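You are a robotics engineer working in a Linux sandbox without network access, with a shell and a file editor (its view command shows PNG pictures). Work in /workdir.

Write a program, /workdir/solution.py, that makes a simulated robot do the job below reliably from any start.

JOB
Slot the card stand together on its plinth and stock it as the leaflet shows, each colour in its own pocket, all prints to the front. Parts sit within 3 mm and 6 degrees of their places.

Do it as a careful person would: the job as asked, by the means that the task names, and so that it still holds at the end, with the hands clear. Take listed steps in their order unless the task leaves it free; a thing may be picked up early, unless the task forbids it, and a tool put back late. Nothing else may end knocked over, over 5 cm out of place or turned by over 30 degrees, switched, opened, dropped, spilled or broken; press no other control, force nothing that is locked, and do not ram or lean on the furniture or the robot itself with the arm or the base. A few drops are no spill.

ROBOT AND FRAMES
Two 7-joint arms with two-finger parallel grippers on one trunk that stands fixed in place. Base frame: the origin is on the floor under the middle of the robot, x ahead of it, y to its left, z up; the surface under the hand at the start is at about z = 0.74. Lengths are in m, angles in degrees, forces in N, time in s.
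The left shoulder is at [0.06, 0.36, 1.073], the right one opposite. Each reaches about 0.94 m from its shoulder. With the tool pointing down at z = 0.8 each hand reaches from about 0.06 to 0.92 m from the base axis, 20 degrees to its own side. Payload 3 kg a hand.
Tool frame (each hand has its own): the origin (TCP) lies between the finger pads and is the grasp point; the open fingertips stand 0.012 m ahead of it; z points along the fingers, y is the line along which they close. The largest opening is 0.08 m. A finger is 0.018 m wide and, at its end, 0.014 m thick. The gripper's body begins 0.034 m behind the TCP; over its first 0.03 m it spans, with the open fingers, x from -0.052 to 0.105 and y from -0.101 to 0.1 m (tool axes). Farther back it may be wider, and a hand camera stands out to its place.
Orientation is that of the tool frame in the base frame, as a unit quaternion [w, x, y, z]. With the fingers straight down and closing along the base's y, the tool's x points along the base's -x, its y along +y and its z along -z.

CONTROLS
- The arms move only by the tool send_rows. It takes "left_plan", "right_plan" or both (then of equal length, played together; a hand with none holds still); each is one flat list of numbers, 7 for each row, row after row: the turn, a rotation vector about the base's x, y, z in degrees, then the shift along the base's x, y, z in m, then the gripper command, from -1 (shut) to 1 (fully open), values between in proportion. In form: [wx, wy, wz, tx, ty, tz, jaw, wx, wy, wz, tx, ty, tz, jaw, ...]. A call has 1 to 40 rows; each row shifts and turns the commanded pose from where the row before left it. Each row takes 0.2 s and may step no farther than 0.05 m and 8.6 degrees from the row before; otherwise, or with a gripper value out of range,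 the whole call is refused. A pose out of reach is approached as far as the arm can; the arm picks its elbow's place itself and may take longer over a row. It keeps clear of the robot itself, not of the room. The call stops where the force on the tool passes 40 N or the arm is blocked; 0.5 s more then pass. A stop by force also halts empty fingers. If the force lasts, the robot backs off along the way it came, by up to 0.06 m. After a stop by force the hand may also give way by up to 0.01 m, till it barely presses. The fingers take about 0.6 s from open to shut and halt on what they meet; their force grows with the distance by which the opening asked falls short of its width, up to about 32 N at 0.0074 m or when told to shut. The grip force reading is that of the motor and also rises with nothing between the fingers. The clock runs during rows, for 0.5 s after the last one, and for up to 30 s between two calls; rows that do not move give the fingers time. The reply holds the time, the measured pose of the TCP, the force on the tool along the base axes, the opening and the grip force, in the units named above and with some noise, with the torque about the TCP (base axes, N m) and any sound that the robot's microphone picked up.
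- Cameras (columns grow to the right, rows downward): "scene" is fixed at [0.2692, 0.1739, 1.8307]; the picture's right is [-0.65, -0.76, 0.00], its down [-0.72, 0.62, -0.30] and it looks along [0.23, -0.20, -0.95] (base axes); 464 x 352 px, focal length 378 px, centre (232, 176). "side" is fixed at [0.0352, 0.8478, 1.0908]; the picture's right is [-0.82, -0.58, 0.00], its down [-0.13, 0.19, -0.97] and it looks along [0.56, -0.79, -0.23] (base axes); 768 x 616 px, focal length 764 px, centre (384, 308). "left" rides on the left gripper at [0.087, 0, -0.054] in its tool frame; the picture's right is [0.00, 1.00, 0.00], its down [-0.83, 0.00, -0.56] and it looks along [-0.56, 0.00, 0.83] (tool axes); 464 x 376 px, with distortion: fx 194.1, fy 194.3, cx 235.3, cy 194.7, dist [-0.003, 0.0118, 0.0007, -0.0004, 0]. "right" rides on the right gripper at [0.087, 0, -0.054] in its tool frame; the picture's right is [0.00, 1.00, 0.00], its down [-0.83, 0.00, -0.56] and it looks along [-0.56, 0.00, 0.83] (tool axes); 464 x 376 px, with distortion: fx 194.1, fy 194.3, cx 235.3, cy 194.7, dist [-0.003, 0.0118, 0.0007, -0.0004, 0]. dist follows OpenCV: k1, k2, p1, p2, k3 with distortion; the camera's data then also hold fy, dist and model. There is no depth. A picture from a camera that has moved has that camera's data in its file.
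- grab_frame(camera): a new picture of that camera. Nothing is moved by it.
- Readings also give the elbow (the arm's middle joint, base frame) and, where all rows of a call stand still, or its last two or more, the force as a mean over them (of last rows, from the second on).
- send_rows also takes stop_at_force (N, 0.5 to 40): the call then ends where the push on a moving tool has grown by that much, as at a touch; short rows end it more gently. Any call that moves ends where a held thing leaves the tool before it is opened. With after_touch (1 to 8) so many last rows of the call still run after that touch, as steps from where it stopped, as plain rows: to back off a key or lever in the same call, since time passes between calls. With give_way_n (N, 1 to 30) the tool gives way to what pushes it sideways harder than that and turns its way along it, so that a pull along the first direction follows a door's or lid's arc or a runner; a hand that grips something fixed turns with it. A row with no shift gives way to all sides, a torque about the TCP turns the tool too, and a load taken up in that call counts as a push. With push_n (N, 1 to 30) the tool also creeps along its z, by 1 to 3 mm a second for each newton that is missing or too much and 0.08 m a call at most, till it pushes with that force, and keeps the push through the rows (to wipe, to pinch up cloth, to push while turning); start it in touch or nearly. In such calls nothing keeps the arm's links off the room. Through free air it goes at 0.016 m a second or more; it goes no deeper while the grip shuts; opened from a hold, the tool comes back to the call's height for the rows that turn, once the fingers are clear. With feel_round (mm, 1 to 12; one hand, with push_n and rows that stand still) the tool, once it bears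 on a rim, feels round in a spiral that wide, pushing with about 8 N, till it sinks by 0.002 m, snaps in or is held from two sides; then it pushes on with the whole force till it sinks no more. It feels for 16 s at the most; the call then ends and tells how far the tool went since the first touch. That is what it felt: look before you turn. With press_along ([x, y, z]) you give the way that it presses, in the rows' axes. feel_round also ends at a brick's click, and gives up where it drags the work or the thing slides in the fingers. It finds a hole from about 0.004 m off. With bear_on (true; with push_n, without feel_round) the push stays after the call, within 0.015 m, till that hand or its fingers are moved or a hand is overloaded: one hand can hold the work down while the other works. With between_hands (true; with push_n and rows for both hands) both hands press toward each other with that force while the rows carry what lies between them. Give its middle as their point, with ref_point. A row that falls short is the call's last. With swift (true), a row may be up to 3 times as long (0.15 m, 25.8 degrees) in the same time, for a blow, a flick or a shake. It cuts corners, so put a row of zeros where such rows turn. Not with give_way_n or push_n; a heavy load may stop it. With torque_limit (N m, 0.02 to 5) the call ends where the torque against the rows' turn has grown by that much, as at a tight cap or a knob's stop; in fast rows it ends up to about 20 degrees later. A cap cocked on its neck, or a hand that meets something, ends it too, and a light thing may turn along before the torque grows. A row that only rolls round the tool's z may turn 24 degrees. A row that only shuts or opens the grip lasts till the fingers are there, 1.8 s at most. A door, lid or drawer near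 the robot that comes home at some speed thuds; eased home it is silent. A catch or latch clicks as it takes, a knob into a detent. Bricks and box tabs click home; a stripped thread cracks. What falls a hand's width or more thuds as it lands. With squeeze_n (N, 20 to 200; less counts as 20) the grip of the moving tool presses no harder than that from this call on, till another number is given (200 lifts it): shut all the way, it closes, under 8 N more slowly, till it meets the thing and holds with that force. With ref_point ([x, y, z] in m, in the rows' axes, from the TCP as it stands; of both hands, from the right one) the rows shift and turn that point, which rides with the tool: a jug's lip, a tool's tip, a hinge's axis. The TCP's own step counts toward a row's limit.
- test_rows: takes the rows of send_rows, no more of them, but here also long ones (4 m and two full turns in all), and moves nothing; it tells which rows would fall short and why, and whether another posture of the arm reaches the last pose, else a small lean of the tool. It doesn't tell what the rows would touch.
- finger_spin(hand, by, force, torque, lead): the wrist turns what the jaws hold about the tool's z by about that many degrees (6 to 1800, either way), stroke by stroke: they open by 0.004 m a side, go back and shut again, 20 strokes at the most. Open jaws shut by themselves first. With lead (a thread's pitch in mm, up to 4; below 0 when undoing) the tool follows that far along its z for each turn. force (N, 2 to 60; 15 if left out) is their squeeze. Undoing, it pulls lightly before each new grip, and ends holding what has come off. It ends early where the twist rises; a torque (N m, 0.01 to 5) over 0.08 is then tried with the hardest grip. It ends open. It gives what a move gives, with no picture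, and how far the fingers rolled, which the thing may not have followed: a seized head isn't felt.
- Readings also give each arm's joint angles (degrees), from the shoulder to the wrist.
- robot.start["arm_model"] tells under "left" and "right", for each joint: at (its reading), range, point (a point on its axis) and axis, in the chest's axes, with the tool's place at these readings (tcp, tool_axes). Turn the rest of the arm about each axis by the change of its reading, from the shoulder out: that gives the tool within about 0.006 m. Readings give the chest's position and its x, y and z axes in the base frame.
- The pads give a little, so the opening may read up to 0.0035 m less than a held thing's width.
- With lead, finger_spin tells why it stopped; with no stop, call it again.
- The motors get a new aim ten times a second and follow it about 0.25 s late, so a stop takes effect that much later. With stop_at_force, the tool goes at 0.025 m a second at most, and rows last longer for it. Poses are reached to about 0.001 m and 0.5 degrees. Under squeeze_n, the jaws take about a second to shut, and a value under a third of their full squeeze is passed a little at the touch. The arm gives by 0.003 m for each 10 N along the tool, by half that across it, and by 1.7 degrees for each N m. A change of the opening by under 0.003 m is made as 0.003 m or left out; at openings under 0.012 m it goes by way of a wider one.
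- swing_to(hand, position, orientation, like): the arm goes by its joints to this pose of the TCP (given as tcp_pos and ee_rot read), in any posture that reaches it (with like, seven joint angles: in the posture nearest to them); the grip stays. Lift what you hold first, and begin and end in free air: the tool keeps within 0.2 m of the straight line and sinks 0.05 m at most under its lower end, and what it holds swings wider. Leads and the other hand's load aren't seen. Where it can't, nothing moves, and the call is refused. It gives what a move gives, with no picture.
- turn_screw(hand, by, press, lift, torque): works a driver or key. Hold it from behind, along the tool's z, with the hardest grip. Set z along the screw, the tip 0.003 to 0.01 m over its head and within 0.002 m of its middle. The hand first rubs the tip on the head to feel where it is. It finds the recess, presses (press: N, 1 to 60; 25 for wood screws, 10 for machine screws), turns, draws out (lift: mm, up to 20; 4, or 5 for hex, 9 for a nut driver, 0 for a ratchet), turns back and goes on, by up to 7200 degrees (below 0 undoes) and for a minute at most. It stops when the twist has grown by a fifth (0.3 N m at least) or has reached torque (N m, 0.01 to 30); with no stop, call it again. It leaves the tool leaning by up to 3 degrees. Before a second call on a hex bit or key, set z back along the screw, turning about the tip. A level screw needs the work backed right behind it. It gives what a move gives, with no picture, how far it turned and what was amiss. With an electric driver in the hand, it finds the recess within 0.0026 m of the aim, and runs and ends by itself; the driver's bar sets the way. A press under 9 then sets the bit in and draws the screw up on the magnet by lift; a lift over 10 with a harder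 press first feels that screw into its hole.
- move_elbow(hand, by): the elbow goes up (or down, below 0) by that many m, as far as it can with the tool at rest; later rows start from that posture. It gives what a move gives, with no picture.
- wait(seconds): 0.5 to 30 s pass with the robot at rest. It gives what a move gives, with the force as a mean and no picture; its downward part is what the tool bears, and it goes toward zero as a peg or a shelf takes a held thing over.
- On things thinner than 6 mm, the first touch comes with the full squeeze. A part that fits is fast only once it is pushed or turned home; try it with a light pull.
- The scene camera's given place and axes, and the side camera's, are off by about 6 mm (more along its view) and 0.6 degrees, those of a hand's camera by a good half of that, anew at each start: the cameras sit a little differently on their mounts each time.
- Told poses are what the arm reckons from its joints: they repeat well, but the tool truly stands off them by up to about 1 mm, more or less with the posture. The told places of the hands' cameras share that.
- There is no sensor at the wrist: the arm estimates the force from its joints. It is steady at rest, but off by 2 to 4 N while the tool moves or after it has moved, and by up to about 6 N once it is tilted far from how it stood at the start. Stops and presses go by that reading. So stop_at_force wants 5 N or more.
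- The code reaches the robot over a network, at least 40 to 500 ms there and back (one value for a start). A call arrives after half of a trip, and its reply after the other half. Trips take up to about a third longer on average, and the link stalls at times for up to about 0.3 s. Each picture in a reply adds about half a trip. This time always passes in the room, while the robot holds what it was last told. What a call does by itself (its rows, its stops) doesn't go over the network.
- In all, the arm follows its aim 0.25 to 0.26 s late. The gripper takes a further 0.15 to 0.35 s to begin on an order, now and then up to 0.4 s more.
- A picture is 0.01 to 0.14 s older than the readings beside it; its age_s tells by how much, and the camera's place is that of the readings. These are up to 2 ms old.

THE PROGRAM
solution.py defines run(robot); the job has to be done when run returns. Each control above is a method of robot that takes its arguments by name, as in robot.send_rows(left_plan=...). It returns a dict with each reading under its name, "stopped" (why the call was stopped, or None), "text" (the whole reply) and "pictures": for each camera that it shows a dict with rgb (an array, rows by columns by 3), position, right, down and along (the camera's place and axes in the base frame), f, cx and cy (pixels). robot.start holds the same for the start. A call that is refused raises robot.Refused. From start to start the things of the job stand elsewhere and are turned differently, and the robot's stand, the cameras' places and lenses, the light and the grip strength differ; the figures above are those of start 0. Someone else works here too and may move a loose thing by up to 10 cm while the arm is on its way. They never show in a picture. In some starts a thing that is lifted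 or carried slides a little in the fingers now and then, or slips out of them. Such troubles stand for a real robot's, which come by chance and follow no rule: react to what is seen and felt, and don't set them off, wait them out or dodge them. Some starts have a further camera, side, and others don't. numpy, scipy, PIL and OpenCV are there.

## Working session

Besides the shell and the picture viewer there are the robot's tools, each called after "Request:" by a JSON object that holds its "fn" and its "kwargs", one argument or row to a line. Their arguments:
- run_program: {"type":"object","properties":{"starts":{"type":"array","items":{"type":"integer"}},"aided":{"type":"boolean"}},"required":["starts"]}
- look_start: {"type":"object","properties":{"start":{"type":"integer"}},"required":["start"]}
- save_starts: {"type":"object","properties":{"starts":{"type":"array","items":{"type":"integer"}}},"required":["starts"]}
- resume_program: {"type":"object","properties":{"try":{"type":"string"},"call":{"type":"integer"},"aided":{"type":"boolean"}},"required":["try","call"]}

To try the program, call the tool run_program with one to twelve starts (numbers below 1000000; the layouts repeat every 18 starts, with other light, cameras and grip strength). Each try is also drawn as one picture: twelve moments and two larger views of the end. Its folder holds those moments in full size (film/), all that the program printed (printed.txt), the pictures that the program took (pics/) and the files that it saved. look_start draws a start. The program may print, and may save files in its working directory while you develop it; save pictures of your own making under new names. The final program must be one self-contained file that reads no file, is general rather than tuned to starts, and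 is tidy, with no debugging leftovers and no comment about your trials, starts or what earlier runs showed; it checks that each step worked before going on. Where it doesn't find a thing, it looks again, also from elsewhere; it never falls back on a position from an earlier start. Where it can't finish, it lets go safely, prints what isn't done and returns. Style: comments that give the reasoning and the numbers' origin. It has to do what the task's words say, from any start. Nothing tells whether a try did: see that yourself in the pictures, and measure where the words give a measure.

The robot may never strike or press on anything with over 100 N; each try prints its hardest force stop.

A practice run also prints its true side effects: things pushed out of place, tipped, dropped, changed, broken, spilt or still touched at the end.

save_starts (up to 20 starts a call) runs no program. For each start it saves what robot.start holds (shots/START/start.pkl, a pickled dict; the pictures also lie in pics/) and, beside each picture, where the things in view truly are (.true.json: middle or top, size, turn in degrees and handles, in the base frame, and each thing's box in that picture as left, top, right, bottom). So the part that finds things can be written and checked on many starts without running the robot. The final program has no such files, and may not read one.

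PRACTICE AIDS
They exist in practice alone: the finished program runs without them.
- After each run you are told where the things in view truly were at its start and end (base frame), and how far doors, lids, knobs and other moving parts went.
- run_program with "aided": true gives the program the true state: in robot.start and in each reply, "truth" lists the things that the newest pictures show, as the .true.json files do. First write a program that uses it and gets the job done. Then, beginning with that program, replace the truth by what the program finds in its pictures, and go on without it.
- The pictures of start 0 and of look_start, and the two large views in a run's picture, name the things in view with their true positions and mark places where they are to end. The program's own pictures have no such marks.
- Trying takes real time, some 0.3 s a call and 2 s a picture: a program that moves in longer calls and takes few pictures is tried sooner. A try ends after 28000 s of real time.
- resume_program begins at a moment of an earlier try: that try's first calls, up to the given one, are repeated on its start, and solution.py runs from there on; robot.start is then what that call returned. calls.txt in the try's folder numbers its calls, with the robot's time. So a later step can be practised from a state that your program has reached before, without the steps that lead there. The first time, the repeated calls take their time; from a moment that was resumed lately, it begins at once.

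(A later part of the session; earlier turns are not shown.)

```bash
cd /workdir && cat src/a_head.py src/b_parts.py src/c_body.py
```

```text
"""Slots the card stand together on its plinth and stocks it as its leaflet shows."""
import collections
import contextlib
import copy
import functools
import itertools

import cv2
import numpy as np
from scipy.spatial.transform import Rotation

MM = 0.001
DEG = np.pi / 180
TABLE = 0.74  # height of the table top, from the task
HANDS = ("left", "right")


# ---------------------------------------------------------------- poses (4 x 4 matrices)

def pose(place=(0, 0, 0), axes=None):
    out = np.eye(4)
    out[:3, 3] = place
    if axes is not None:
        out[:3, :3] = axes
    return out


def shift(x=0.0, y=0.0, z=0.0):
    """A shift, in mm."""
    return pose(np.array([x, y, z]) * MM)


def turn(axis, degrees):
    return pose(axes=Rotation.from_euler(axis, degrees, degrees=True).as_matrix())


def inv(T):
    return np.linalg.inv(T)


def put(T, points):
    return np.asarray(points) @ T[:3, :3].T + T[:3, 3]


def from_twist(v):
    """The pose of a shift (m) and a rotation vector (rad); also for a stack of them."""
    v = np.asarray(v, float)
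    out = np.zeros(v.shape[:-1] + (4, 4))
    out[..., :3, :3] = Rotation.from_rotvec(v[..., 3:].reshape(-1, 3)).as_matrix().reshape(v.shape[:-1] + (3, 3))
    out[..., :3, 3] = v[..., :3]
    out[..., 3, 3] = 1
    return out


def to_twist(T):
    return np.r_[T[:3, 3], Rotation.from_matrix(T[:3, :3]).as_rotvec()]


def apart(A, B):
    """Distance (mm) and angle (degrees) between two poses."""
    v = to_twist(inv(A) @ B)
    return np.linalg.norm(v[:3]) / MM, np.linalg.norm(v[3:]) / DEG


def between(A, B, share):
    return A @ from_twist(to_twist(inv(A) @ B) * share)


def heading(T):
    """Direction of the x axis, seen from above, in degrees."""
    return np.arctan2(T[1, 0], T[0, 0]) / DEG


def raised(T, mm):
    return shift(z=mm) @ T


def boxes_mm(rows):
    """Boxes as (n, axis, low/high) in m, from rows [x0, x1, y0, y1, z0, z1] in mm."""
    return np.array(rows, float).reshape(-1, 3, 2) * MM


# ---------------------------------------------------------------- the parts
# Sizes are in mm, measured in close-ups of the hand cameras. In a part's own frame x points
# to the right, y to the rear and z up, as it is to stand in the finished stand.

class Shape:
    """A solid of boxes less cut-outs. `edges` holds, for each sharp edge, its two ends and
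    the outward normals of the two faces that meet there."""

    def __init__(self, solid, cut=()):
        solid, cut = boxes_mm(solid), boxes_mm(cut)
        lines = [np.unique(np.round(np.r_[solid[:, a].ravel(), cut[:, a].ravel()], 8))
                 for a in range(3)]
        middles = np.stack(np.meshgrid(*[(g[1:] + g[:-1]) / 2 for g in lines], indexing="ij"), -1)

        def inside(boxes):
            m = middles[..., None, :]
            return ((m > boxes[:, :, 0]) & (m < boxes[:, :, 1])).all(-1).any(-1)

        full = inside(solid) & ~inside(cut)
        self.hull = solid
        self.boxes = self._merge(full, lines)
        self.edges = self._sharp_edges(full, lines)
        self.low, self.high = solid[:, :, 0].min(0), solid[:, :, 1].max(0)
        self.middle = (self.low + self.high) / 2
        self.corners = self.edges[:, :2].reshape(-1, 3)

    def skin(self, pitch):
        """Points about `pitch` mm apart all over the surface, and their normals times their areas."""
        points, normals = [], []
        for box in self.boxes:
            size = box[:, 1] - box[:, 0]
            counts = np.ceil(size / (pitch * MM)).astype(int)
            for a, side in np.ndindex(3, 2):
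                ticks = [box[i, 0] + (np.arange(n) + 0.5) * size[i] / n for i, n in enumerate(counts)]
                ticks[a] = box[a, side]
                face = np.stack(np.meshgrid(*ticks), -1).reshape(-1, 3)
                points.append(face)
                normals.append(np.tile(np.eye(3)[a] * (2 * side - 1) * size.prod() / size[a] / len(face),
                                       (len(face), 1)))
        points, normals = np.concatenate(points), np.concatenate(normals)
        bare = Solids([(self.boxes, np.eye(4))]).to_points(points + np.sign(normals) * 0.2 * MM).min(1) > 0
        return points[bare], normals[bare]

    @staticmethod
    def _merge(full, lines):
        boxes, left = [], full.copy()
        for first in np.argwhere(full):
            if left[tuple(first)]:
                end = first + 1
                for a in range(3):
                    while end[a] < full.shape[a]:
                        end[a] += 1
                        if not full[tuple(map(slice, first, end))].all():
                            end[a] -= 1
                            break
                left[tuple(map(slice, first, end))] = False
                boxes.append([[lines[a][first[a]], lines[a][end[a]]] for a in range(3)])
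        return np.array(boxes)

    @staticmethod
    def _sharp_edges(full, lines):
        # A grid line is an outer edge where just one of the four cells round it is solid.
        padded, edges = np.pad(full, 1), []
        for a in range(3):
            b, c = (a + 1) % 3, (a + 2) % 3
            cells = padded.transpose(a, b, c)
            for j, k in np.ndindex(len(lines[b]), len(lines[c])):
                last = None
                for i in range(len(lines[a]) - 1):
                    four = cells[i + 1, j:j + 2, k:k + 2]
                    normals = tuple(1 - 2 * np.argwhere(four)[0]) if four.sum() == 1 else None
                    if normals and normals == last:
                        edges[-1][1, a] = lines[a][i + 1]
                    elif normals:
                        edge = np.zeros((4, 3))
                        edge[:2, a] = lines[a][i:i + 2]
                        edge[:2, b], edge[:2, c] = lines[b][j], lines[c][k]
                        edge[2, b], edge[3, c] = normals
                        edges.append(edge)
                    last = normals
        return np.array(edges)


CHEEK_X, CHEEK_Y = 70, 11  # middle of a long slot in the plinth
SIGN_Y = -74               # middle of the short slot
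SLOT, SLOT_DEPTH = 2.9, 11  # half the width of every slot and notch; the parts are 5 mm thick
NOTCH_Y = (-54, -18, 18, 54)              # a cheek's notches, front to rear
NOTCH_FLOOR = (23.3, 23.3, 53.3, 83.3)
STEP_TOP = (37.3, 37.3, 67.3, 97.3, 109.3)  # front post, three steps, rear post
BOARD_HEIGHT = (58, 88, 88, 99.1)
BOARD_NOTCH = 10


def board_shape(height):
    shape = Shape([[-98, 98, -2.5, 2.5, 0, height]],
                  [[x - SLOT, x + SLOT, -2.5, 2.5, 0, BOARD_NOTCH] for x in (-CHEEK_X, CHEEK_X)])
    # The top corners are rounded over 6 mm, so no edge runs into them.
    ends = shape.edges[:, :2]
    corner = (abs(ends[..., 0]) > 97 * MM) & (ends[..., 2] > (height - 1) * MM)
    along = np.sign(ends[:, ::-1] - ends)
    ends += along * corner[..., None] * 6 * MM
    shape.edges = shape.edges[~(corner.all(1) & (along[:, 0, 1] != 0))]
    return shape


PLINTH = Shape([[-100, 100, -89, 89, -16, 0]],
               [[x - SLOT, x + SLOT, CHEEK_Y - 68.4, CHEEK_Y + 68.4, -SLOT_DEPTH, 0]
                for x in (-CHEEK_X, CHEEK_X)]
               + [[-35.4, 35.4, SIGN_Y - SLOT, SIGN_Y + SLOT, -SLOT_DEPTH, 0]])
CHEEK = Shape([[-2.5, 2.5, a, b, 0, top]
               for a, b, top in zip((-68,) + NOTCH_Y, NOTCH_Y + (68,), STEP_TOP)],
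              [[-2.5, 2.5, y - SLOT, y + SLOT, floor, 110] for y, floor in zip(NOTCH_Y, NOTCH_FLOOR)])
BOARDS = [board_shape(height) for height in BOARD_HEIGHT]
SIGN = Shape([[-35, 35, -2.5, 2.5, 0, 44]])
SHELF = Shape([[-90.5, 90.5, -14.7, 14.7, 0, 5], [-2.5, 2.5, -14.7, 14.7, 0, 60],
               [-90.5, -85.5, -14.7, 14.7, 0, 30], [85.5, 90.5, -14.7, 14.7, 0, 30]])
PACK = Shape([[-38, 38, -12, 12, -50, 50]])  # the print is on the face y = -12
RACK = Shape([[-118, 118, -158, 158, 0, 8]])  # holds the flat parts upright between low posts
RACK_POSTS = boxes_mm([[-47, 47, -142, 142, 8, 22]])  # the field that those stand in
TRAY = Shape([[-120, 120, -162.5, 162.5, 0, 8]])
# The leaflet's face is y = 0 and leans back by 30 degrees; the box takes in its prop as well.
LEAFLET = Shape([[-211, 211, 0, 90, 0, 300]])
MAP_CELLS = [(x, z) for z in (35, 49, 63) for x in (85, 118)]  # front left ... rear right


# ---------------------------------------------------------------- the robot's body

DOWN = turn("y", 180)  # fingers down, camera toward the robot
# The hand camera in the tool frame, from the task.
CAMERA = pose([0.087, 0, -0.054], np.c_[[0, 1, 0], [-0.8278, 0, -0.5611], [-0.5611, 0, 0.8278]])
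# The gripper in the tool frame: spans from the task, split into the palm with its chamfer,
# the flange, the camera and the camera's rod.
PALM = boxes_mm([[-44, 26, -101, 101, -46, -34], [-52, 32, -101, 101, -112, -42],
                 [-65, 65, -70, 70, -160, -112], [72, 106, -20, 20, -86, -41],
                 [30, 75, -9, 9, -112, -64]])


def finger_boxes(gap):
    """Both fingers at an opening in mm: 18 x 14 mm at the tip, 26 mm thick at the root."""
    g = gap / 2
    one = [[-9, 9, g, g + 14, -8, 12], [-10, 10, g, g + 21, -18, -8], [-11, 11, g + 1, g + 27, -40, -18]]
    return boxes_mm(one + [[a, b, -d, -c, e, f] for a, b, c, d, e, f in one])


class Solids:
    """Oriented boxes in the base frame: middles, axes (columns) and half sizes."""

    def __init__(self, bodies):
        self.middle = np.concatenate([put(T, B.mean(2)) for B, T in bodies])
        self.axes = np.concatenate([np.tile(T[:3, :3], (len(B), 1, 1)) for B, T in bodies])
        self.half = np.concatenate([(B[:, :, 1] - B[:, :, 0]) / 2 for B, _ in bodies])

    @property
    def corners(self):
        signs = np.array(list(np.ndindex(2, 2, 2))) * 2 - 1
        return self.middle[:, None] + np.einsum("mij,mkj->mki", self.axes, signs * self.half[:, None])

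    def to_points(self, points):
        """Distance from points (..., 3) to each box."""
        local = np.einsum("...mi,mij->...mj", points[..., None, :] - self.middle, self.axes)
        return np.linalg.norm(np.maximum(abs(local) - self.half, 0), axis=-1)

    def clearance(self, boxes, poses, far=0.04):
        """For each pose, how far `boxes` stay from these (separating axes; `far` at most)."""
        poses = np.asarray(poses).reshape(-1, 4, 4)
        middles = np.einsum("nij,bj->nbi", poses[:, :3, :3], boxes.mean(2)) + poses[:, None, :3, 3]
        half = (boxes[:, :, 1] - boxes[:, :, 0]) / 2
        n, b, m = np.nonzero(self.to_points(middles) - np.linalg.norm(half, axis=1)[:, None] < far)
        own, other = poses[n, :3, :3].transpose(0, 2, 1), self.axes[m].transpose(0, 2, 1)
        crossed = np.cross(own[:, :, None], other[:, None]).reshape(-1, 9, 3)
        length = np.linalg.norm(crossed, axis=2, keepdims=True)
        lines = np.concatenate([own, other, np.where(length > 1e-4, crossed / (length + 1e-12), own[:, :1])], 1)
        gap = (abs(lines @ (middles[n, b] - self.middle[m])[..., None])
               - abs(lines @ poses[n, :3, :3]) @ half[b, :, None]
               - abs(lines @ self.axes[m]) @ self.half[m, :, None])
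        out = np.full(len(poses), far)
        np.minimum.at(out, n, gap.max((1, 2)))
        return out

    def hide(self, points, eye):
        """Which of the points a box hides from the eye."""
        start = np.einsum("nmi,mij->nmj", points[:, None] - self.middle, self.axes)
        ray = np.einsum("mi,mij->mj", eye - self.middle, self.axes) - start
        ray[abs(ray) < 1e-9] = 1e-9
        a, b = (-self.half - start) / ray, (self.half - start) / ray
        enter, leave = np.minimum(a, b).max(2), np.maximum(a, b).min(2)
        return ((enter < leave) & (leave > 0) & (enter < 1)).any(1)


class Kinematics:
    """One arm after robot.start["arm_model"], for stacks of postures (joint angles in rad)."""

    # Balls that cover the links, as (from joint, to joint, share of the way, bulge, radius).
    # The forearm meets the wrist from the side, and so bulges along the sixth joint's axis.
    BALLS = ([(1, 2, s, 0, 0.075) for s in (0, 0.5, 0.75, 1)] + [(3, 3, 0, 0, 0.085)]
             + [(3, 5, s, 0, 0.08) for s in (0.25, 0.45, 0.65, 0.85, 1)]
             + [(3, 5, 0.75, 0.065, 0.06), (3, 5, 1, 0.085, 0.062)])

    def __init__(self, model, chest):
        self.at = np.array(model["at"]) * DEG
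        self.low, self.high = np.array(model["range"]).T * DEG
        self.points = put(chest, model["point"])
        axes = np.array(model["axis"]) @ chest[:3, :3].T
        self.axes = axes / np.linalg.norm(axes, axis=1, keepdims=True)
        self.home = chest @ pose(model["tcp"], Rotation.from_matrix(np.array(model["tool_axes"]).T).as_matrix())
        self.cross = np.cross(np.eye(3)[None], self.axes[:, None])
        self.side = np.sign(self.points[0, 1])  # 1 for the left arm, -1 for the right

    def chain(self, q):
        """Tool poses, and each joint's point and axis."""
        q = np.atleast_2d(q) - self.at
        R, p = np.tile(np.eye(3), (len(q), 1, 1)), np.zeros((len(q), 3))
        points, axes = [], []
        for j, K in enumerate(self.cross):
            points.append(R @ self.points[j] + p)
            axes.append(R @ self.axes[j])
            angle = q[:, j, None, None]
            R = R @ (np.eye(3) + np.sin(angle) * K + (1 - np.cos(angle)) * (K @ K))
            p = points[-1] - R @ self.points[j]
        tool = np.tile(np.eye(4), (len(q), 1, 1))
        tool[:, :3, :3], tool[:, :3, 3] = R @ self.home[:3, :3], R @ self.home[:3, 3] + p
        return tool, np.stack(points, 1), np.stack(axes, 1)

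    def balls(self, q):
        """Middles (n, balls, 3) and radii of the links, from the upper arm to the flange."""
        tool, points, axes = self.chain(q)
        middles = [points[:, a] + (points[:, b] - points[:, a]) * share - self.side * bulge * axes[:, 5]
                   for a, b, share, bulge, _ in self.BALLS]
        middles += [tool[:, :3, 3] - tool[:, :3, 2] * back for back in (0.17, 0.225)]
        return np.stack(middles, 1), np.array([ball[-1] for ball in self.BALLS] + [0.06, 0.065])

    def solve(self, poses, seed=None):
        """Postures for tool poses, and the room (degrees) each leaves to its joint limits,
        which is below 0 where the pose is out of reach. Without a seed the elbow is up."""
        poses = np.asarray(poses).reshape(-1, 4, 4)
        if seed is None:
            q = np.tile(np.array([0, 15, 0, 120, 0, 45, 0]) * DEG, (len(poses), 1))
            wrist = poses[:, :3, 3] - 0.15 * poses[:, :3, 2] - self.points[0]
            q[:, 0] = -self.side * np.arctan2(wrist[:, 1], wrist[:, 0])
            twist = self.chain(q)[0][:, :3, :3].transpose(0, 2, 1) @ poses[:, :3, :3]
            roll = -self.side * np.arctan2(twist[:, 1, 0] - twist[:, 0, 1], twist[:, 0, 0] + twist[:, 1, 1])
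            centre = (self.low[6] + self.high[6]) / 2
            q[:, 6] = (roll - centre + np.pi) % (2 * np.pi) + centre - np.pi
        else:
            q = np.broadcast_to(seed, (len(poses), 7)).copy()
        for step in range(24):
            tool, points, axes = self.chain(q)
            error = np.c_[poses[:, :3, 3] - tool[:, :3, 3], 0.3 * Rotation.from_matrix(
                poses[:, :3, :3] @ tool[:, :3, :3].transpose(0, 2, 1)).as_rotvec()]
            J = np.concatenate([np.cross(axes, tool[:, None, :3, 3] - points), 0.3 * axes], 2)
            back = J @ np.linalg.inv(J.transpose(0, 2, 1) @ J + 2e-4 * np.eye(6))
            # The spare freedom keeps the elbow up and the joints 25 degrees off their limits.
            wish = np.maximum(self.low + 25 * DEG - q, 0) + np.minimum(self.high - 25 * DEG - q, 0)
            wish[:, 2] -= 0.25 * q[:, 2]
            wish *= step < 18 and seed is None
            move = (back @ (error - np.einsum("nj,njk->nk", wish, J))[..., None])[..., 0] + wish
            move *= np.minimum(1, 0.4 / (abs(move).max(1, keepdims=True) + 1e-9))
            q = np.clip(q + move, self.low, self.high)
        room = np.minimum(q - self.low, self.high - q)
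        room[:, 3] = np.minimum(room[:, 3], q[:, 3] - 30 * DEG)  # at 27 degrees the arm is stretched
        return q, np.where(np.linalg.norm(error, axis=1) < MM, room.min(1) / DEG, -1)
```

```bash
cd /workdir && sed -n 1,400p src/j_job.py
```

```text
# ---------------------------------------------------------------- handling the parts

STAND_OFF = 55  # mm before a grasp; no part reaches more than 30 mm past the TCP toward the palm
TOUCH = 9       # N; the force reading strays by 4 N, one way or the other as the arm turns back
HOME = 7.5      # mm; a part that hangs on an edge is at least 10 mm too high
# Where a part meets an edge it is tapped down at these offsets (mm, across and along its slot).
# A slot leaves 0.4 mm on either side, and the pictures are good to 1 mm, at worst to 3 mm.
RIM_TAPS = ((0.8, 0), (-0.8, 0), (0, 0), (1.6, 0), (-1.6, 0), (0, 1), (0, -1), (0.8, 1), (-0.8, -1),
            (0.8, -1), (-0.8, 1), (2.4, 0), (-2.4, 0))
NOTCH_TAPS = tuple((0, side * along) for along in (0.9, 1.8, 2.7, 3.6, 0.4, 1.3, 2.2) for side in (1, -1))


class Hands(Watch):
    """Picks parts up, sets them down and fits them into the stand."""

    def __init__(self, robot):
        super().__init__(robot)
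        self.setbacks = []  # arms and tool poses that could not be reached

    def approach(self, arm, before, tool):
        try:
            self.travel(arm, before, tool)
        except NoWay:
            self.setbacks.append((arm, tool))
            raise

    def pick(self, thing, move, views):
        arm, grasp = move.arm, move.grasp
        self.approach(arm, back(thing.T @ grasp.T, STAND_OFF), thing.T @ grasp.T)
        view = self.shoot(arm)
        play = self.play_of(thing, 1.5)
        if (self.still_there(thing, [view], play, refit=False) is False
                or not self.still_there(thing, views + [view], play)):
            raise Trouble(f"the {thing.name} has been moved")
        tool = thing.T @ grasp.T
        arm.jaws(move.opening)
        self.setbacks.append((arm, tool))  # until the grasp has worked
        arm.line(back(tool, 40))
        deeper = self.reach_in(thing, move, tool)
        self.grip(thing, move)
        self.setbacks.pop()
        thing.local = shift(z=-deeper) @ inv(grasp.T)
        arm.line(raised(arm.aim, 40), step=10)
        self.check_hold(thing)

    @staticmethod
    def reach_in(thing, move, tool):
        """The last stretch to a grasp. A pinch goes as deep as the ground allows, up to 4 mm more;
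        returns how much that was."""
        arm, pinch = move.arm, move.grasp.pinch
        touched = arm.line(back(tool, -4 * pinch), step=5 - 2 * pinch, stop_at_force=TOUCH - 2 * pinch)
        deeper = pinch * (inv(tool) @ arm.tool)[2, 3] / MM
        if touched and (not pinch or deeper < -3):
            raise Trouble(f"the fingers met something at the {thing.name}")
        if pinch:  # the fingertips are to skim the ground, not drag it
            arm.line(back(arm.aim, max((inv(tool) @ arm.aim)[2, 3] / MM - deeper, 0.5)))
        return deeper

    @staticmethod
    def grip(thing, move):
        """Packs are cartons and get the softest grip; the rest is solid and needs a firm one."""
        arm = move.arm
        arm.grasp, arm.lifted = move.grasp, -arm.tool[2, :3]
        arm.jaws(0, squeeze_n=20 if thing.shape is PACK else 200)
        if not arm.holds:
            raise Trouble(f"the fingers missed the {thing.name}")
        thing.attach(arm)

    @staticmethod
    def check_hold(thing):
        if not thing.parent.holds:
            raise Trouble(f"the {thing.name} has slipped out")

    def recover(self):
        """After a trouble: notes what has left the hands, and takes them up and clear."""
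        for arm in self.arms:
            load = self.load(arm)
            # The robot may report a slip only now, as a stop of the first move.
            with contextlib.suppress(Trouble):
                if load and not arm.holds:
                    self.lose(load)
                    arm.jaws(min(arm.grasp.width + 10, 80))
                    arm.line(raised(arm.aim, 50), step=15)
                elif (load or arm.opening) and self.room_to_things(arm, arm.joints, self.obstacles())[0] > 12:
                    continue
                elif load:
                    lifts = [raised(arm.aim, mm) for mm in range(10, 140, 10)]
                    room = self.room_to_things(arm, arm.model.solve(lifts, arm.joints)[0], self.obstacles())
                    arm.line(lifts[np.argmax(room > 12)], step=8)
                else:
                    arm.jaws(max(arm.opening, min(arm.gap + 10, 80)))
                    arm.line(back(arm.aim, STAND_OFF), step=10)

    @staticmethod
    def grip_play(thing, height=0.03):
        """The pads fix a part across the fingers; between them it can shift and turn. Its height
        keeps to the guess, since one rim of a 5 mm edge is easily taken for the other.
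        A pinch fixes nothing so well."""
        if thing.parent.grasp.pinch:
            return spread(2, 2.5)
        across, upward = abs(thing.local[1, :3]) > 0.7, abs(thing.T[2, :3]) > 0.7
        # Of the sign little more than its foot shows, which hardly tells a shift from a tilt.
        mm, degrees, height = (1.5, 1.2, 0.8) if thing.shape is SIGN else (2.5, 3, height)
        return spread(np.select([across, upward], [0.4, height], mm), np.where(across, degrees, 0.25))

    def find_in_hand(self, thing, views):
        """A part can turn between the pads, and slide by more than a fit spans: as far as the
        fingers reach over it, the way its weight pulls now or did when it was lifted."""
        arm, slides = thing.parent, [turn("y", 7), turn("y", -7)]
        for down in np.unique(np.round([-arm.tool[2, :3], arm.lifted], 1), axis=0):
            slides += [shift(*down * [mm, 0, mm]) for mm in (5.5, 11, 16.5, 21, 25, 29, -5.5)]
        # The sign's dark slot would pass for its foot; feel_foot sees to that part.
        rivals = [slide @ thing.local for slide in slides if thing.shape is not SIGN]
        self.best_guess(thing, views, self.grip_play(thing), rivals, self.grip_play(thing, 1))

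    def feel_foot(self, sign, goal):
        """A touch on the plinth, just before the sign's slot, tells how far it has slid down."""
        arm = sign.parent
        spot = self.scene.plinth.T @ shift(4, -5, SLOT_DEPTH) @ goal @ inv(sign.local)
        arm.line(raised(spot, 20))
        self.lower(arm, spot)
        slid = (arm.tool[2, 3] - spot[2, 3]) / MM + 0.5  # the pads stay pressed by 0.5 mm
        if slid > 2:
            sign.local = inv(arm.tool) @ raised(sign.T, -slid)
        arm.line(raised(arm.aim, 8))

    def measure(self, thing, arms):
        """Fits the stand and a part at it to a picture from each hand, the one that holds first."""
        plinth, views = self.scene.plinth, [self.shoot(arm) for arm in arms]
        held = thing.parent in self.arms
        seated = [part for part in self.scene.family(plinth) if part is not plinth and part is not thing]
        before = {part: part.local for part in seated + [plinth]}
        free = {plinth: STAND_PLAY, thing: self.grip_play(thing) if held else seat_play(thing),
                **{view.stand: spread(1, 0.15) for view in views[1:]},
                **{part: spread(0.3, 0.2) for part in seated}}
        sight = fit(views, [plinth, thing] + seated, free, self.scene.known())
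        if sight[thing][0] < 0.85:
            (self.find_in_hand if held else self.find_in_seat)(thing, views)
            sight = fit(views, [plinth, thing] + seated, free, self.scene.known(), (2, 1.5, 1.5))
        for part in seated:
            part.local = before[part]
        if share_of([sight[part] for part in before]) < 0.55:
            plinth.local = before[plinth]
            raise StandMoved("the stand is not as it was")
        if sight[thing][0] < 0.5:
            raise Trouble(f"the {thing.name} is not as it should be")
        return views

    def heights(self, thing, goal):
        """How far (mm) above its seat a part clears all of the stand, and the rim of its slot."""
        plinth, lifts = self.scene.plinth, np.arange(0, 130)
        stand = solids_of(self.scene.family(plinth))
        over = stand.clearance(thing.shape.boxes, [plinth.T @ shift(0, 0, lift) @ goal for lift in lifts])
        aside = stand.clearance(thing.shape.boxes, [plinth.T @ shift(2, -4.5, lift) @ goal for lift in lifts])
        return lifts[np.argmax(over > 6 * MM)], lifts[np.argmax(aside > 0)]

    def post_watcher(self, thing, tools):
        """The holding hand sees the part edge-on; the other one looks across its fingers.
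        Returns the arms whose cameras see the part."""
        arm, across = thing.parent, tools[0][:3, 1]
        marks = outline(thing, tools[0] @ thing.local)
        far_out = abs((marks - marks.mean(0)) @ np.cross(across, [0, 0, 1]))
        try:
            self.look_at(self.other(arm), marks[far_out >= np.median(far_out)], 0.18,
                         lambda d: 2 * min(abs(d @ across), 0.65), arm.model.solve(tools, arm.joints)[0])
        except NoWay:
            return [arm]
        return [arm, self.other(arm)]

    @staticmethod
    def lower(arm, tool):
        """Down till the part bears on something, which should be at this pose of the tool.
        The arm gives by 3 mm before the force tells. Says whether it did."""
        if arm.line(raised(tool, -7), step=2, stop_at_force=TOUCH):
            return True
        arm.line(tool)
        return False

    def tap_in(self, thing, taps, depth):
        """Taps a part that has met an edge down at one offset after another, till it sinks."""
        arm = thing.parent
        stuck, (along, across) = arm.aim, self.scene.plinth.T[:3, :2].T
        if thing.shape is CHEEK:
            along, across = across, along
        for a, b in taps:
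            spot = pose((a * across + b * along) * MM) @ stuck
            arm.line(raised(arm.aim, 4), raised(spot, 4), raised(spot, 2))
            self.lower(arm, raised(spot, -depth))
            if arm.tool[2, 3] < stuck[2, 3] - 4 * MM:
                break

    def insert(self, thing, move):
        arm, plinth = move.arm, self.scene.plinth
        goal = inv(plinth.T) @ move.goal
        clear, rim = self.heights(thing, goal)
        foot = np.array([thing.shape.low, thing.shape.low * [-1, -1, 1]])  # two opposite corners
        nudge, home = np.zeros(3), HOME

        def tool(up, rearward=0.0):
            return plinth.T @ shift(0, rearward, up) @ goal @ pose(nudge) @ inv(thing.local)

        def errors():
            return put(inv(plinth.T @ goal) @ thing.T, foot) - foot

        def height():
            return errors()[:, 2].max() / MM

        self.approach(arm, tool(max(clear + 15, 100)), tool(0))
        self.check_hold(thing)
        if self.still_there(plinth, [self.shoot(arm)], spread((2, 2, 1), (0.1, 0.1, 1)), refit=False) is False:
            raise StandMoved("the stand has been moved")
        arm.line(tool(clear + 15))
        arms = self.post_watcher(thing, [tool(rim), tool(0), tool(clear + 15), back(tool(0), STAND_OFF)])
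        self.measure(thing, arms)
        if thing.shape is SIGN:
            self.feel_foot(thing, goal)
        else:
            # Risers and boards behind a part rise higher than those before it, so it keeps shy of them.
            arm.line(tool(clear + 10, -1.5))
            if arm.line(tool(rim + 8, -1.5), step=4, stop_at_force=TOUCH):
                arm.line(raised(arm.aim, 6))
        for _ in range(4):
            self.measure(thing, arms)
            arm.line(tool(height()), tool(height() - 1.5))
            if not self.lower(arm, tool(0)) or height() > 2.5:
                self.measure(thing, arms)
            tilt = np.diff(errors()[:, 2])[0]
            if thing.shape is PACK:
                # A pack has 3.5 mm of room on either side, and turns in its soft grip on what it meets.
                nudge[0] -= np.clip(tilt, -2.5 * MM, 2.5 * MM)
            elif abs(tilt) < 4 * MM:
                # A board first enters the cheeks' notches, and then its own have to meet the cheeks.
                stages = [(RIM_TAPS, home, np.inf)]
                if thing in self.scene.boards:
                    stages = [(RIM_TAPS, BOARD_NOTCH + 7, np.inf), (NOTCH_TAPS, home, BOARD_NOTCH + 7)]
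                for taps, low, high in stages:
                    if low < height() < high:
                        # Once it has hung, it must come clearly lower than that to count as home.
                        home = min(home, height() - 3)
                        self.tap_in(thing, taps, height())
            if height() < home:
                break
            arm.line(raised(arm.aim, max(rim + 8 - errors()[:, 2].min() / MM, 6)), step=5)
        else:
            raise Trouble(f"the {thing.name} does not go in")
        # Let go, it sinks straight down and stands level; a slot leaves it no play to speak of.
        settled = goal @ pose(errors().mean(0) * [1, 1, 0] * (thing not in self.scene.racked))
        self.let_go(thing, move, plinth)
        thing.local = settled
        views = self.measure(thing, arms)
        for _ in range(2):
            off = (thing.T - plinth.T @ goal)[:3, 3] * [1, 1, 0]
            if thing in self.scene.racked or np.linalg.norm(off) < 1.4 * MM:
                break
            self.centre(thing, move, off)
            views = self.measure(thing, arms)
        return views

    def centre(self, thing, move, off):
        """Takes a part again just as it was let go, and moves it back by what it stands off its seat.
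        Across the fingers the pads do about half of that by themselves."""
        arm, centred = move.arm, inv(thing.parent.T) @ pose(-off) @ thing.T
        self.reach_in(thing, move, back(arm.aim, -STAND_OFF))
        self.grip(thing, move)
        across = arm.aim[:3, 1]
        tool = pose(across * (off @ across) / 2 - off) @ arm.aim
        arm.line(raised(arm.aim, 5), raised(tool, 5))
        self.lower(arm, tool)
        self.let_go(thing, move, self.scene.plinth)
        thing.local = centred

    def drag(self, thing, move):
        arm, tool = move.arm, thing.T @ move.grasp.T
        self.approach(arm, raised(tool, STAND_OFF), tool)
        if self.still_there(thing, [self.shoot(arm)], self.play_of(thing, 1.5), refit=False) is False:
            raise Trouble(f"the {thing.name} has been moved")
        arm.jaws(0)
        arm.line(raised(tool, 20))
        if not self.lower(arm, tool):
            raise Trouble(f"the fingers missed the {thing.name}")
        pressed = raised(arm.aim, -3.5)  # by the arm's give, that is some 12 N
        arm.line(pressed, move.goal @ inv(thing.T) @ pressed, step=5)
        thing.local = move.goal
        arm.line(raised(arm.aim, STAND_OFF), step=15)

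    def set_down(self, thing, move):
        arm = move.arm

        def tool(up):
            return raised(move.goal, up) @ inv(thing.local)

        self.approach(arm, tool(35), tool(0))
        self.check_hold(thing)
        # A flat part stands only if it is put down within 2 degrees of upright. A grasp keeps it
        # truer than pictures tell; after a pinch it takes two of them.
        if move.grasp.pinch:
            arms = self.post_watcher(thing, [tool(35), tool(0), back(tool(0), STAND_OFF)])
            self.find_in_hand(thing, [self.shoot(each) for each in arms])
        elif thing not in self.scene.racked:
            self.find_in_hand(thing, [self.shoot(arm)])
        arm.line(tool(30))
        if not self.lower(arm, tool(0)):
            self.lower(arm, tool(-8))
        self.let_go(thing, move, None)
        thing.local[2, 3] = move.goal[2, 3]  # however it hung in the fingers, it now stands on the ground

    def let_go(self, thing, move, base):
        self.check_hold(thing)
        move.arm.jaws(move.release)
        thing.attach(base)
        move.arm.line(back(move.arm.aim, STAND_OFF), step=15)


# ---------------------------------------------------------------- planning the moves

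# In the plinth's frame: what the finished stand takes up, and where the hands work at it.
STAND_SPACE = boxes_mm([[-104, 104, -92, 92, 1, 200]])
WORK_SPACE = boxes_mm([[-150, 150, -270, 110, -16, 200]])
MID_AIR = TABLE + 0.3  # a board held here clears the finished stand and the leaflet
LEAN = 9               # degrees; three times what a cheek needs to keep leaning one way


class Planner(Hands):
    """Works out which arm is to move which part, by which grasp, and where to."""

    def rate(self, arm, tools, widths, obstacles, plays):
        """For tool poses round a part: a cost (infinite if the hand cannot come, open and lift there)
        and the best opening, which exceeds the part's width by one of the `plays`."""
        costs, openings = np.full(len(tools), np.inf), np.zeros(len(tools))
        steep = -tools[:, 2, 2] > STEEP
        for width, play in itertools.product(np.unique(widths), plays):
            opening, some = min(width + play, 80), np.nonzero(steep & (widths == width))[0]
            room = np.full(len(some), 40.0)
            for gap, stage in ((opening, tools), (width, tools), (opening, back(tools, 18)),
                               (opening, back(tools, 45)), (opening, raised(tools, 30))):
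                if len(some):
                    room = np.minimum(room, obstacles.clearance(hand_boxes(gap), stage[some], 0.012) / MM)
                    some, room = some[room > 1], room[room > 1]
            cost = 3 / room + 3 / (opening - width)
            better = cost < costs[some]
            costs[some[better]], openings[some[better]] = cost[better], opening
        some = np.nonzero(costs < np.inf)[0]
        if len(some):
            postures, reach = arm.model.solve(tools[some])
            balls, radii = arm.model.balls(postures)
            free = (obstacles.to_points(balls).min(2) - radii).min(1) > 0.01
            # Rows go well only near the usual posture: on the arm's own side, the elbow up.
            across = -arm.model.side * tools[some, 1, 3]
            odd = 8 * np.maximum(across - 0.15, 0) + np.maximum(abs(postures[:, 2]) / DEG - 25, 0) / 15
            for stage in (back(tools[some], STAND_OFF), raised(tools[some], 100)):
                postures, there = arm.model.solve(stage, postures)
                reach = np.minimum(reach, there)
                if (across > 0.1).any():
                    free &= self.room_between(arm, postures, self.parked[self.other(arm)]) > 10
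            effort = 6 / np.maximum(reach, 3) + 1.5 * (1 + tools[some, 2, 2]) + odd
            costs[some] += np.where(free & (reach > 3), effort, np.inf)
        for tool in (tool for which, tool in self.setbacks if which is arm):
            costs += 4 * np.exp(-np.linalg.norm((tools - tool)[:, :3] * [3, 3, 3, 30], axis=(1, 2)))
        return costs, openings

    def moves(self, arm, thing, start, goals, obstacles):
        """The moves of a part from `start` to one of the goals in one grasp, the best first.
        Without a start, the arm has the part in its hand."""
        if start is None:
            grasps = [arm.grasp._replace(T=inv(thing.local), cost=0)] if thing.parent is arm else []
        else:
            # Upright, a flat part is pinched only in order to lay it down.
            toppled = min(start[2, 2], goals[0][2, 2]) < 0.95
            grasps = grasps_for(thing.shape) + pinches_for(thing.shape) * int(toppled)
        holds = np.array([g.T for g in grasps]).reshape(-1, 4, 4)
        widths = np.array([g.width + g.spare for g in grasps])
        goals = np.asarray(goals)
        suits = (-(goals[:, None, 2, :3] * holds[:, :3, 2]).sum(2) > STEEP).any(0)
        costs, openings = np.where(suits, [g.cost for g in grasps], np.inf), np.zeros(len(grasps))
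        if start is not None:
            more, openings[suits] = self.rate(arm, start @ holds[suits], widths[suits], obstacles, (18, 10, 6))
            costs[suits] += more
        best = [i for i in np.argsort(costs)[:max(3000 // len(goals), 24)] if costs[i] < np.inf]
        if not best:
            return []
        pairs = np.array(list(itertools.product(best, range(len(goals)))))
        more, releases = self.rate(arm, goals[pairs[:, 1]] @ holds[pairs[:, 0]], widths[pairs[:, 0]], obstacles, (10, 6))
        total = costs[pairs[:, 0]] + more
        return [Move(total[k], arm, grasps[pairs[k, 0]], goals[pairs[k, 1]], openings[pairs[k, 0]], releases[k])
                for k in np.argsort(total) if total[k] < np.inf]

    def options(self, thing, start, goals, obstacles):
        """For each goal that one grasp can reach, the best move of either arm; the best first."""
        best = {}
        for move in sorted((m for arm in self.arms for m in self.moves(arm, thing, start, goals, obstacles)),
                           key=lambda move: move.cost):
            best.setdefault(move.goal.tobytes(), move)
        return list(best.values())

    def spots(self, thing, margin):
        """Places with much room round them, `margin` inside or outside the tray's edge. The nearer
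        to the plinth the better, since both arms reach well there."""
        scene = self.scene
        places = np.insert(grid(Scene.REGION, 0.015).reshape(-1, 2), 2, TABLE + 0.01, axis=1)
        places = places[scene.on_table(places) > 0.09]
```

```bash
cd /workdir && sed -n 400,790p src/j_job.py
```

```text
        places = places[scene.on_table(places) > 0.09]
        room = np.minimum(solids_of(scene.known(thing, scene.tray)).to_points(places).min(1),
                          Solids([(WORK_SPACE, scene.plinth.T)]).to_points(places).min(1) + 0.04)
        inside, far = scene.on_tray(places), np.linalg.norm(places - scene.plinth.T[:3, 3], axis=1)
        places[:, 2] = TABLE + TRAY.high[2] * (inside > 0)
        score = np.minimum(room, 0.13) + 0.3 * np.minimum(abs(inside), 0.07) + 0.25 * (1 - far)
        score[(abs(inside) < margin) | (room < margin + 0.015)] = 0
        chosen = []
        while len(chosen) < 7 and score.any():
            chosen.append(places[score.argmax()])
            score[np.linalg.norm(places - chosen[-1], axis=1) < 0.11] = 0
        return chosen

    def leaning(self, cheek):
        """A cheek topples from a tilt of 3 degrees, and the jolt of being let go can give it that.
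        In these poses it stands on the rack, with its rear post leaning on the end of a board
        (under the rounded corner); a finger can then pass between the boards to its third step."""
        poses = [board.T @ turn("z", end) @ shift(101 + (height - 6) * np.tan(LEAN * DEG), 0, 0.4)
                 @ turn("y", -LEAN) @ turn("z", way) @ shift(y=-59)
                 for board, height in zip(self.scene.boards, BOARD_HEIGHT) if board.parent is self.scene.rack
                 for end in (0, 180) for way in (0, 180)]
        return [T for T in poses if self.obstacles(cheek).clearance(cheek.shape.boxes, raised(T, 8))[0] > 0]

    def rest_poses(self, thing, turns):
        """Poses for a part to be left in, level and clear of everything."""
        scene, obstacles, poses = self.scene, self.obstacles(thing, self.scene.tray), []
        for rest in resting(thing.shape, *turns):
            if thing.shape is CHEEK and rest[2, 2] > 0.9:
                poses += self.leaning(thing)
                continue
            margin = max(put(rest, thing.shape.corners)[:, :2].max(0).min() + 0.012, 0.03)
            for spot, yaw in itertools.product(self.spots(thing, margin), range(0, 360, 30)):
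                T = pose(spot) @ turn("z", yaw + heading(scene.tray.T)) @ rest
                corners = put(T, thing.shape.corners)
                inside = scene.on_tray(corners)
                level = inside.min() > 0 if spot[2] > TABLE else inside.max() < -0.01
                if level and obstacles.clearance(thing.shape.hull, raised(T, 12))[0] > 10 * MM:
                    poses.append(T)
        return poses

    def route(self, thing, start, goals, obstacles, stops):
        """The cost of getting a part to a goal with so many stops to regrasp it, and the first move.
        At the last stop it stands upright; at the one before it may lie on any side."""
        if stops == 0:
            return next(((move.cost, move) for move in self.options(thing, start, goals, obstacles)), (np.inf, None))
        axes = {PACK: "xy", CHEEK: "y"}.get(thing.shape, "x")
        turns = [np.eye(4)] if stops == 1 else [turn(axis, angle) for axis in axes for angle in (90, -90)]
        rests, routes = self.rest_poses(thing, turns), []
        for move in (self.options(thing, start, rests, obstacles) if rests else [])[:12 * stops]:
            routes.append((move.cost + self.route(thing, move.goal, goals, obstacles, stops - 1)[0], move))
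            if sum(cost < np.inf for cost, _ in routes) == 3:
                break
        return min(routes, key=lambda route: route[0], default=(np.inf, None))

    def start_of(self, thing):
        return None if thing.parent in self.arms else thing.T

    def first_move(self, thing, goals, *without):
        """The first move of the shortest good route, or None."""
        obstacles, start = self.obstacles(thing, *without), self.start_of(thing)
        direct, move = self.route(thing, start, goals, obstacles, 0)
        if thing.shape is PACK and not thing.read and thing.T[2, 2] < 0.9:
            direct = np.inf  # stood up first, it can be read
        if move is None and thing.shape in BOARDS and thing.T[2, 2] < 0.95:
            return self.meeting(thing, goals, obstacles)
        # Beyond a cost of 5, a grasp is close to what the arm or the gaps allow. A flat part
        # topples easily, so it is put down only for more cause.
        for stops in (1, 2) if direct > 5 + 3 * (thing in self.scene.racked) else ():
            cost, other = self.route(thing, start, goals, obstacles, stops)
            if min(cost, direct) < np.inf:
                return move if direct < cost - 1 else other
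        return move

    def meeting(self, board, goals, obstacles):
        """A pinched board cannot be stood up, as the hand would have to lie level. This move holds it
        out in mid-air, tilted half way, for the other hand to take. None if there is no such move."""
        places = [pose([0.52, y, MID_AIR]) @ turn("z", yaw) @ turn("x", tilt) @ pose(-board.shape.middle)
                  for y in (-0.07, 0.07) for yaw in range(0, 360, 30) for tilt in (50, -50)]
        routes = []
        for move in self.options(board, self.start_of(board), places, obstacles):
            posture = move.arm.model.solve(move.goal @ move.grasp.T)[0][0]
            take = self.taking(self.other(move.arm), board, move.goal, posture, goals, obstacles, 15)
            routes += [(move.cost + take.cost, move)] if take else []
            if len(routes) == 4:
                break
        return min(routes, key=lambda route: route[0], default=(0, None))[1]

    def taking(self, arm, board, start, other_posture, goals, obstacles, room):
        """The move by which an arm takes a board from the other one, `room` mm clear of that."""
        moves = [move for move in self.moves(arm, board, start, goals, obstacles) if not move.grasp.pinch]
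        if not moves:
            return None
        tools = start @ np.array([move.grasp.T for move in moves])
        postures = arm.model.solve(tools)[0]
        rooms = np.min([self.room_between(arm, stage, other_posture, board)
                        for stage in (postures, arm.model.solve(back(tools, 90), postures)[0])], 0)
        return next((move for move, mm in zip(moves, rooms) if mm > room), None)

    def aside(self, thing, *without):
        """A move that gets a part out of the way, or None."""
        obstacles = self.obstacles(thing, *without)
        for axis, angles in (("x", [0]), ("x", [90, -90]), ("y", [90, -90]), ("y", [180])):
            turns = [turn(axis, angle) for angle in angles]
            rests = [T for T in self.rest_poses(thing, turns) if apart(T, thing.T)[0] > 50 or thing.parent]
            for move in self.options(thing, self.start_of(thing), rests, obstacles) if rests else []:
                return move
        return None

    def slides(self, thing):
        """Shifts of 20 to 160 mm along the table, on which a part meets nothing."""
        obstacles = Solids(self.standing(thing) + [(RACK_POSTS, self.scene.rack.T)])
        found = []
        for way in np.arange(0, 360, 20) * DEG:
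            shifts = np.array([shift(mm * np.cos(way), mm * np.sin(way)) for mm in range(0, 170, 10)])
            room = obstacles.clearance(thing.shape.boxes, raised(shifts @ thing.T, 3))
            inside = self.scene.on_table(put(thing.T, thing.shape.middle) + shifts[:, :3, 3])
            free = (room > min(room[0], 0) - MM) & (inside >= min(inside[0], 0.05))
            found += list(shifts[:np.argmin(np.r_[free, False])][2::2])
        return found

    def ease(self, thing, shifts, obstacles):
        """For each shift of a part, how many of about 50 grasps the arms could then get at."""
        grasps = [g for g in grasps_for(thing.shape) + pinches_for(thing.shape) if -(thing.T @ g.T)[2, 2] > STEEP]
        grasps = grasps[::len(grasps) // 100 * 2 + 1]
        tools = np.array([T @ thing.T @ grasp.T for T in shifts for grasp in grasps]).reshape(-1, 4, 4)
        widths = np.tile([grasp.width + grasp.spare for grasp in grasps], len(shifts))
        costs = np.array([self.rate(arm, tools, widths, obstacles, (10,))[0] for arm in self.arms])
        return (costs < np.inf).reshape(2, len(shifts), len(grasps)).sum((0, 2))

    def dragging(self, thing):
        """A move that drags a lying part to where it is easier to grasp, or None.
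        Shut fingertips pressed on its middle need far less room than any grasp."""
        points, normals = thing.shape.skin(12)
        top = put(thing.T, points[normals @ thing.T[2, :3] > 0.9 * np.linalg.norm(normals, axis=1)])
        if thing.parent or thing.T[2, 2] > 0.5 or not len(top):
            return None
        spot = top[np.linalg.norm(top - top.mean(0), axis=1).argmin()]
        tools = np.array([pose(spot) @ turn("z", yaw) @ turn("y", lean) @ back(DOWN, 12 + abs(lean) / 6)
                          for yaw in range(0, 360, 20) for lean in (0, 20, -20)])
        obstacles, shifts = self.obstacles(thing), np.array([np.eye(4)] + self.slides(thing))
        # Each 0.1 m of the way has to be worth another grasp.
        gain = self.ease(thing, shifts, obstacles) - 10 * np.linalg.norm(shifts[:, :3, 3], axis=1)
        for slide in shifts[np.argsort(-gain)[:min((gain > gain[0]).sum(), 20)]]:
            costs = np.array([sum(self.rate(arm, between(np.eye(4), slide, share) @ tools, np.zeros(len(tools)),
                                            obstacles, (6,))[0] for share in (0, 0.33, 0.67, 1))
                              for arm in self.arms])
            if costs.min() < np.inf:
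                arm, tool = np.unravel_index(costs.argmin(), costs.shape)
                return Move(0, self.arms[arm], Grasp(inv(thing.T) @ tools[tool], 0, 0), slide @ thing.T, 0, 0)
        return None

    def unblock(self, thing, plan, depth=2):
        """The part to move first, and its move: `plan` for the thing itself if that gives one,
        else a drag, else a move of a neighbour without which the plan would work."""
        move = plan() or self.dragging(thing)
        if move:
            return thing, move
        for blockers in self.neighbours(thing) if depth and thing.parent not in self.arms else ():
            if plan(*blockers):
                for other in blockers:
                    with contextlib.suppress(NoWay):
                        return self.unblock(other, functools.partial(self.aside, other), depth - 1)
        raise NoWay(f"there is no way to grasp the {thing.name}")

    def neighbours(self, thing):
        """Groups of parts that may be in the way of a thing, the fewest and nearest first: loose ones,
        then those in the rack, then packs that are already in their pockets."""
        scene = self.scene
        places = [thing.T[:3, 3], scene.plinth.T[:3, 3]]
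        racked = [part for part in scene.racked if part.parent is scene.rack]
        for parts in (self.loose_things(), racked, [pack for pack in scene.packs if pack.parent is scene.plinth]):
            others = sorted((other for other in parts if other is not thing),
                            key=lambda other: np.linalg.norm(other.T[:3, 3] - places, axis=1).min())
            for count in (1, 2, 3, 5):
                yield from itertools.combinations(others[:max(count, 5 - count)], min(count, len(others)) or 1)

    def next_move(self, thing, seat):
        """The part to move next so as to seat this one, and its move."""
        held = next((load for load in map(self.load, self.arms) if load), None)
        stand = Solids([(STAND_SPACE, self.scene.plinth.T)])
        strays = [other for other in self.loose_things()
                  if other is not thing and stand.clearance(other.shape.boxes, other.T)[0] < 0]
        if held is thing or not (held or strays):
            return self.unblock(thing, functools.partial(self.first_move, thing, self.goals(thing, seat)))
        stray = held or max(strays, key=lambda other: other.T[2, 3])
        return self.unblock(stray, functools.partial(self.aside, stray))

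    def goals(self, thing, seat):
        both_ways = thing in self.scene.boards + self.scene.shelves
        return [self.scene.plinth.T @ seat @ turn("z", yaw) for yaw in (0, 180)[:1 + both_ways]]


# ---------------------------------------------------------------- the job

class Job(Planner):
    def __init__(self, robot):
        super().__init__(robot)
        self.done = []  # parts and their seats

    def is_seated(self, thing, seat):
        """Within the task's 3 mm and 6 degrees, less what the pictures may be off."""
        middle = pose(thing.shape.middle)
        return thing.parent is self.scene.plinth and any(
            mm < 2.8 and degrees < 4.5 for mm, degrees in
            (apart(goal @ middle, thing.T @ middle) for goal in self.goals(thing, seat)))

    def advance(self, thing, seat):
        """One move that brings a part nearer to its seat."""
        for lost in [part for part in self.scene.things if part.local is None]:
            self.search(lost)
        try:
            moved, move = self.next_move(thing, seat)
        except NoWay:
            if not any(map(self.load, self.arms)):  # things may not lie as they were last seen
                self.review(self.inspect(thing, self.arm_for(thing.T[:3, 3])), thing)
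            moved, move = self.next_move(thing, seat)
        if moved.parent not in self.arms:
            views = self.inspect(moved, move.arm)
            self.review(views, moved)
            if self.is_seated(thing, seat):
                return
            seen, (moved, move) = moved, self.next_move(thing, seat)
            views = views if moved is seen else self.inspect(moved, move.arm)
            if not move.grasp.width:
                return self.drag(moved, move)
            self.pick(moved, move, views)
        if moved is thing and any(apart(move.goal, goal)[0] < 10 for goal in self.goals(thing, seat)):
            views = self.insert(thing, move)
            if thing.shape is PACK:
                self.read_label(thing, move.arm, views)
            if thing.shape is SIGN:  # the hand that put it in hides most of it
                self.inspect(thing, move.arm)
            if thing in self.scene.racked and self.is_seated(thing, seat):
                # A slot leaves less play than the measurement has error.
                thing.local = min((seat, seat @ turn("z", 180)), key=lambda T: apart(T, thing.local)[1])
        elif put(move.goal, moved.shape.middle)[2] > MID_AIR - 0.01:
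            self.hand_over(moved, move, self.goals(thing, seat))
        else:
            self.set_down(moved, move)

    def hand_over(self, board, move, goals):
        giver, taker = move.arm, self.other(move.arm)
        self.approach(giver, *[move.goal @ inv(board.local)] * 2)
        self.check_hold(board)
        views = [self.shoot(giver)] + self.look_round(
            taker, outline(board), 0.22, 2, lambda d: min(abs(d @ board.T[:3, 1]), 0.6), [giver.joints])
        # Caught by a notch it turns by up to 20 degrees, and its weight may make it droop.
        turns = [turn("z", a) @ turn("y", b) for a in range(-20, 21, 5) for b in (0, 7, -7)]
        self.best_guess(board, views, spread(3, 4), [T @ board.local for T in turns], spread(3, 4))
        if not self.still_there(board, views, spread(2, 2)):
            raise Trouble(f"the {board.name} is not as it should be")
        take = self.taking(taker, board, board.T, giver.joints, goals, self.obstacles(board), 5)
        if not (take and self.go_round(taker, back(board.T @ take.grasp.T, 90),
                                       taker.model.solve(board.T @ take.grasp.T)[0][0])):
            self.setbacks.append((giver, giver.tool))
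            raise NoWay(f"the {taker.name} hand cannot get at the {board.name}")
        self.still_there(board, views + [self.shoot(taker)], spread(2, 2))
        taker.jaws(take.opening)
        self.check_hold(board)
        self.reach_in(board, take, board.T @ take.grasp.T)
        self.grip(board, take)
        board.local = inv(take.grasp.T)
        giver.jaws(giver.gap + 6)  # no wider, or the finger in the notch would push the board
        giver.line(back(giver.aim, 90), step=15)

    def put_away(self):
        for load in filter(None, map(self.load, self.arms)):
            self.set_down(*self.unblock(load, functools.partial(self.aside, load)))

    def attempt(self, step, *arguments):
        """Tries a step up to three times; there is nothing more to be done if it keeps failing."""
        for _ in range(3):
            try:
                return step(*arguments)
            except Trouble:
                self.recover()

    def install(self, thing, seat):
        troubles, thing.seat = [], seat
        for _ in range(30):
            try:
                self.advance(thing, seat)
                if self.is_seated(thing, seat):
                    return
            except Trouble as trouble:
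                troubles.append(str(trouble))
                repeats = troubles.count(str(trouble))
                self.recover()
                if len(troubles) >= 12 or repeats >= 6:
                    raise
                if isinstance(trouble, StandMoved):
                    self.search_base(self.scene.plinth)
                elif repeats % 2 == 0:  # the way the part is held may be to blame
                    self.attempt(self.put_away)
        raise Trouble(f"the {thing.name} does not come to sit in its place")

    def steps(self):
        """Parts and their seats in the leaflet's order. Where it leaves a choice, among the shelves
        and between the packs of a row, the one that is easiest to get at comes first."""
        scene, places = self.scene, seats()
        yield from zip(scene.cheeks + scene.boards, places)
        shelves = list(scene.shelves)
        for seat in places[8:5:-1]:
            shelf, _ = self.easiest([(shelf, seat) for shelf in shelves])
            shelves.remove(shelf)
            yield shelf, seat
        yield scene.sign, places[9]
        for row in (0, 2, 4):
            pair = list(zip(self.stock[row:row + 2], places[10 + row:]))
            first = self.easiest(pair)
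            yield from sorted(pair, key=lambda step: step[0] is not first[0])

    def easiest(self, steps):
        def cost(step):
            thing = step[0]
            return self.route(thing, thing.T, self.goals(*step), self.obstacles(thing), 0)[0]

        return min(steps, key=cost)

    def check_stand(self):
        """A last look at the whole stand from the front, and a closer one at what seems amiss."""
        plinth, views = self.scene.plinth, []
        front = -plinth.T[:3, 1]
        marks = np.concatenate([outline(thing) for thing in self.stock + [self.scene.sign]])
        for arm in self.arms:
            views += self.look_round(arm, marks, 0.24, 1, lambda d: 2 * min(d @ front, 0.6))
        parts = [thing for thing, _ in self.done]
        free = {plinth: STAND_PLAY, **{thing: spread(0.3, 0.2) for thing in parts},
                **{view.stand: spread(1, 0.15) for view in views}}
        before = [thing.local for thing in parts]
        sight = fit(views, [plinth] + parts, free, self.scene.known())
        for thing, local in zip(parts, before):
            thing.local = local
        for thing in self.scene.shelves + self.stock:
            if sight[thing][1] > 25:
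                self.find_in_seat(thing, views)
        for pack in self.stock:
            self.scene.read_print(pack, views)
        for thing, seat in self.done:
            if sight[thing][0] < 0.4 and sight[thing][1] > 40 or not self.is_seated(thing, seat):
                self.inspect(thing, self.arm_for(thing.T[:3, 3]))

    def unseated(self):
        return [(thing, seat) for thing, seat in self.done if not self.is_seated(thing, seat)]

    def build(self):
        for yaw in (0, 35, -35):
            try:
                self.survey(yaw)
                break
            except Trouble:
                self.recover()
                if yaw < 0:
                    raise
        for step in self.steps():
            self.install(*step)
            self.done.append(step)
        self.check_stand()
        for _ in range(12):  # to get at one part, others may have to come out again
            if not self.unseated():
                return
            self.install(*self.unseated()[0])
        raise Trouble("parts keep coming out of their places")

    def left_over(self):
        scene = self.scene
        seated = [thing for thing, seat in self.done if self.is_seated(thing, seat)]
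        return [thing.name for thing in scene.racked + scene.shelves + scene.packs if thing not in seated]

    def stand_clear(self):
        """Puts down what a hand still holds, and takes both hands away."""
        self.attempt(self.put_away)
        for arm in self.arms:
            self.attempt(self.park, arm)


def run(robot):
    job = Job(robot)
    try:
        job.build()
    except Trouble as trouble:
        print(f"Stopped, since {trouble}. Not done: {', '.join(job.left_over()) or 'the last check'}.")
    job.stand_clear()
```

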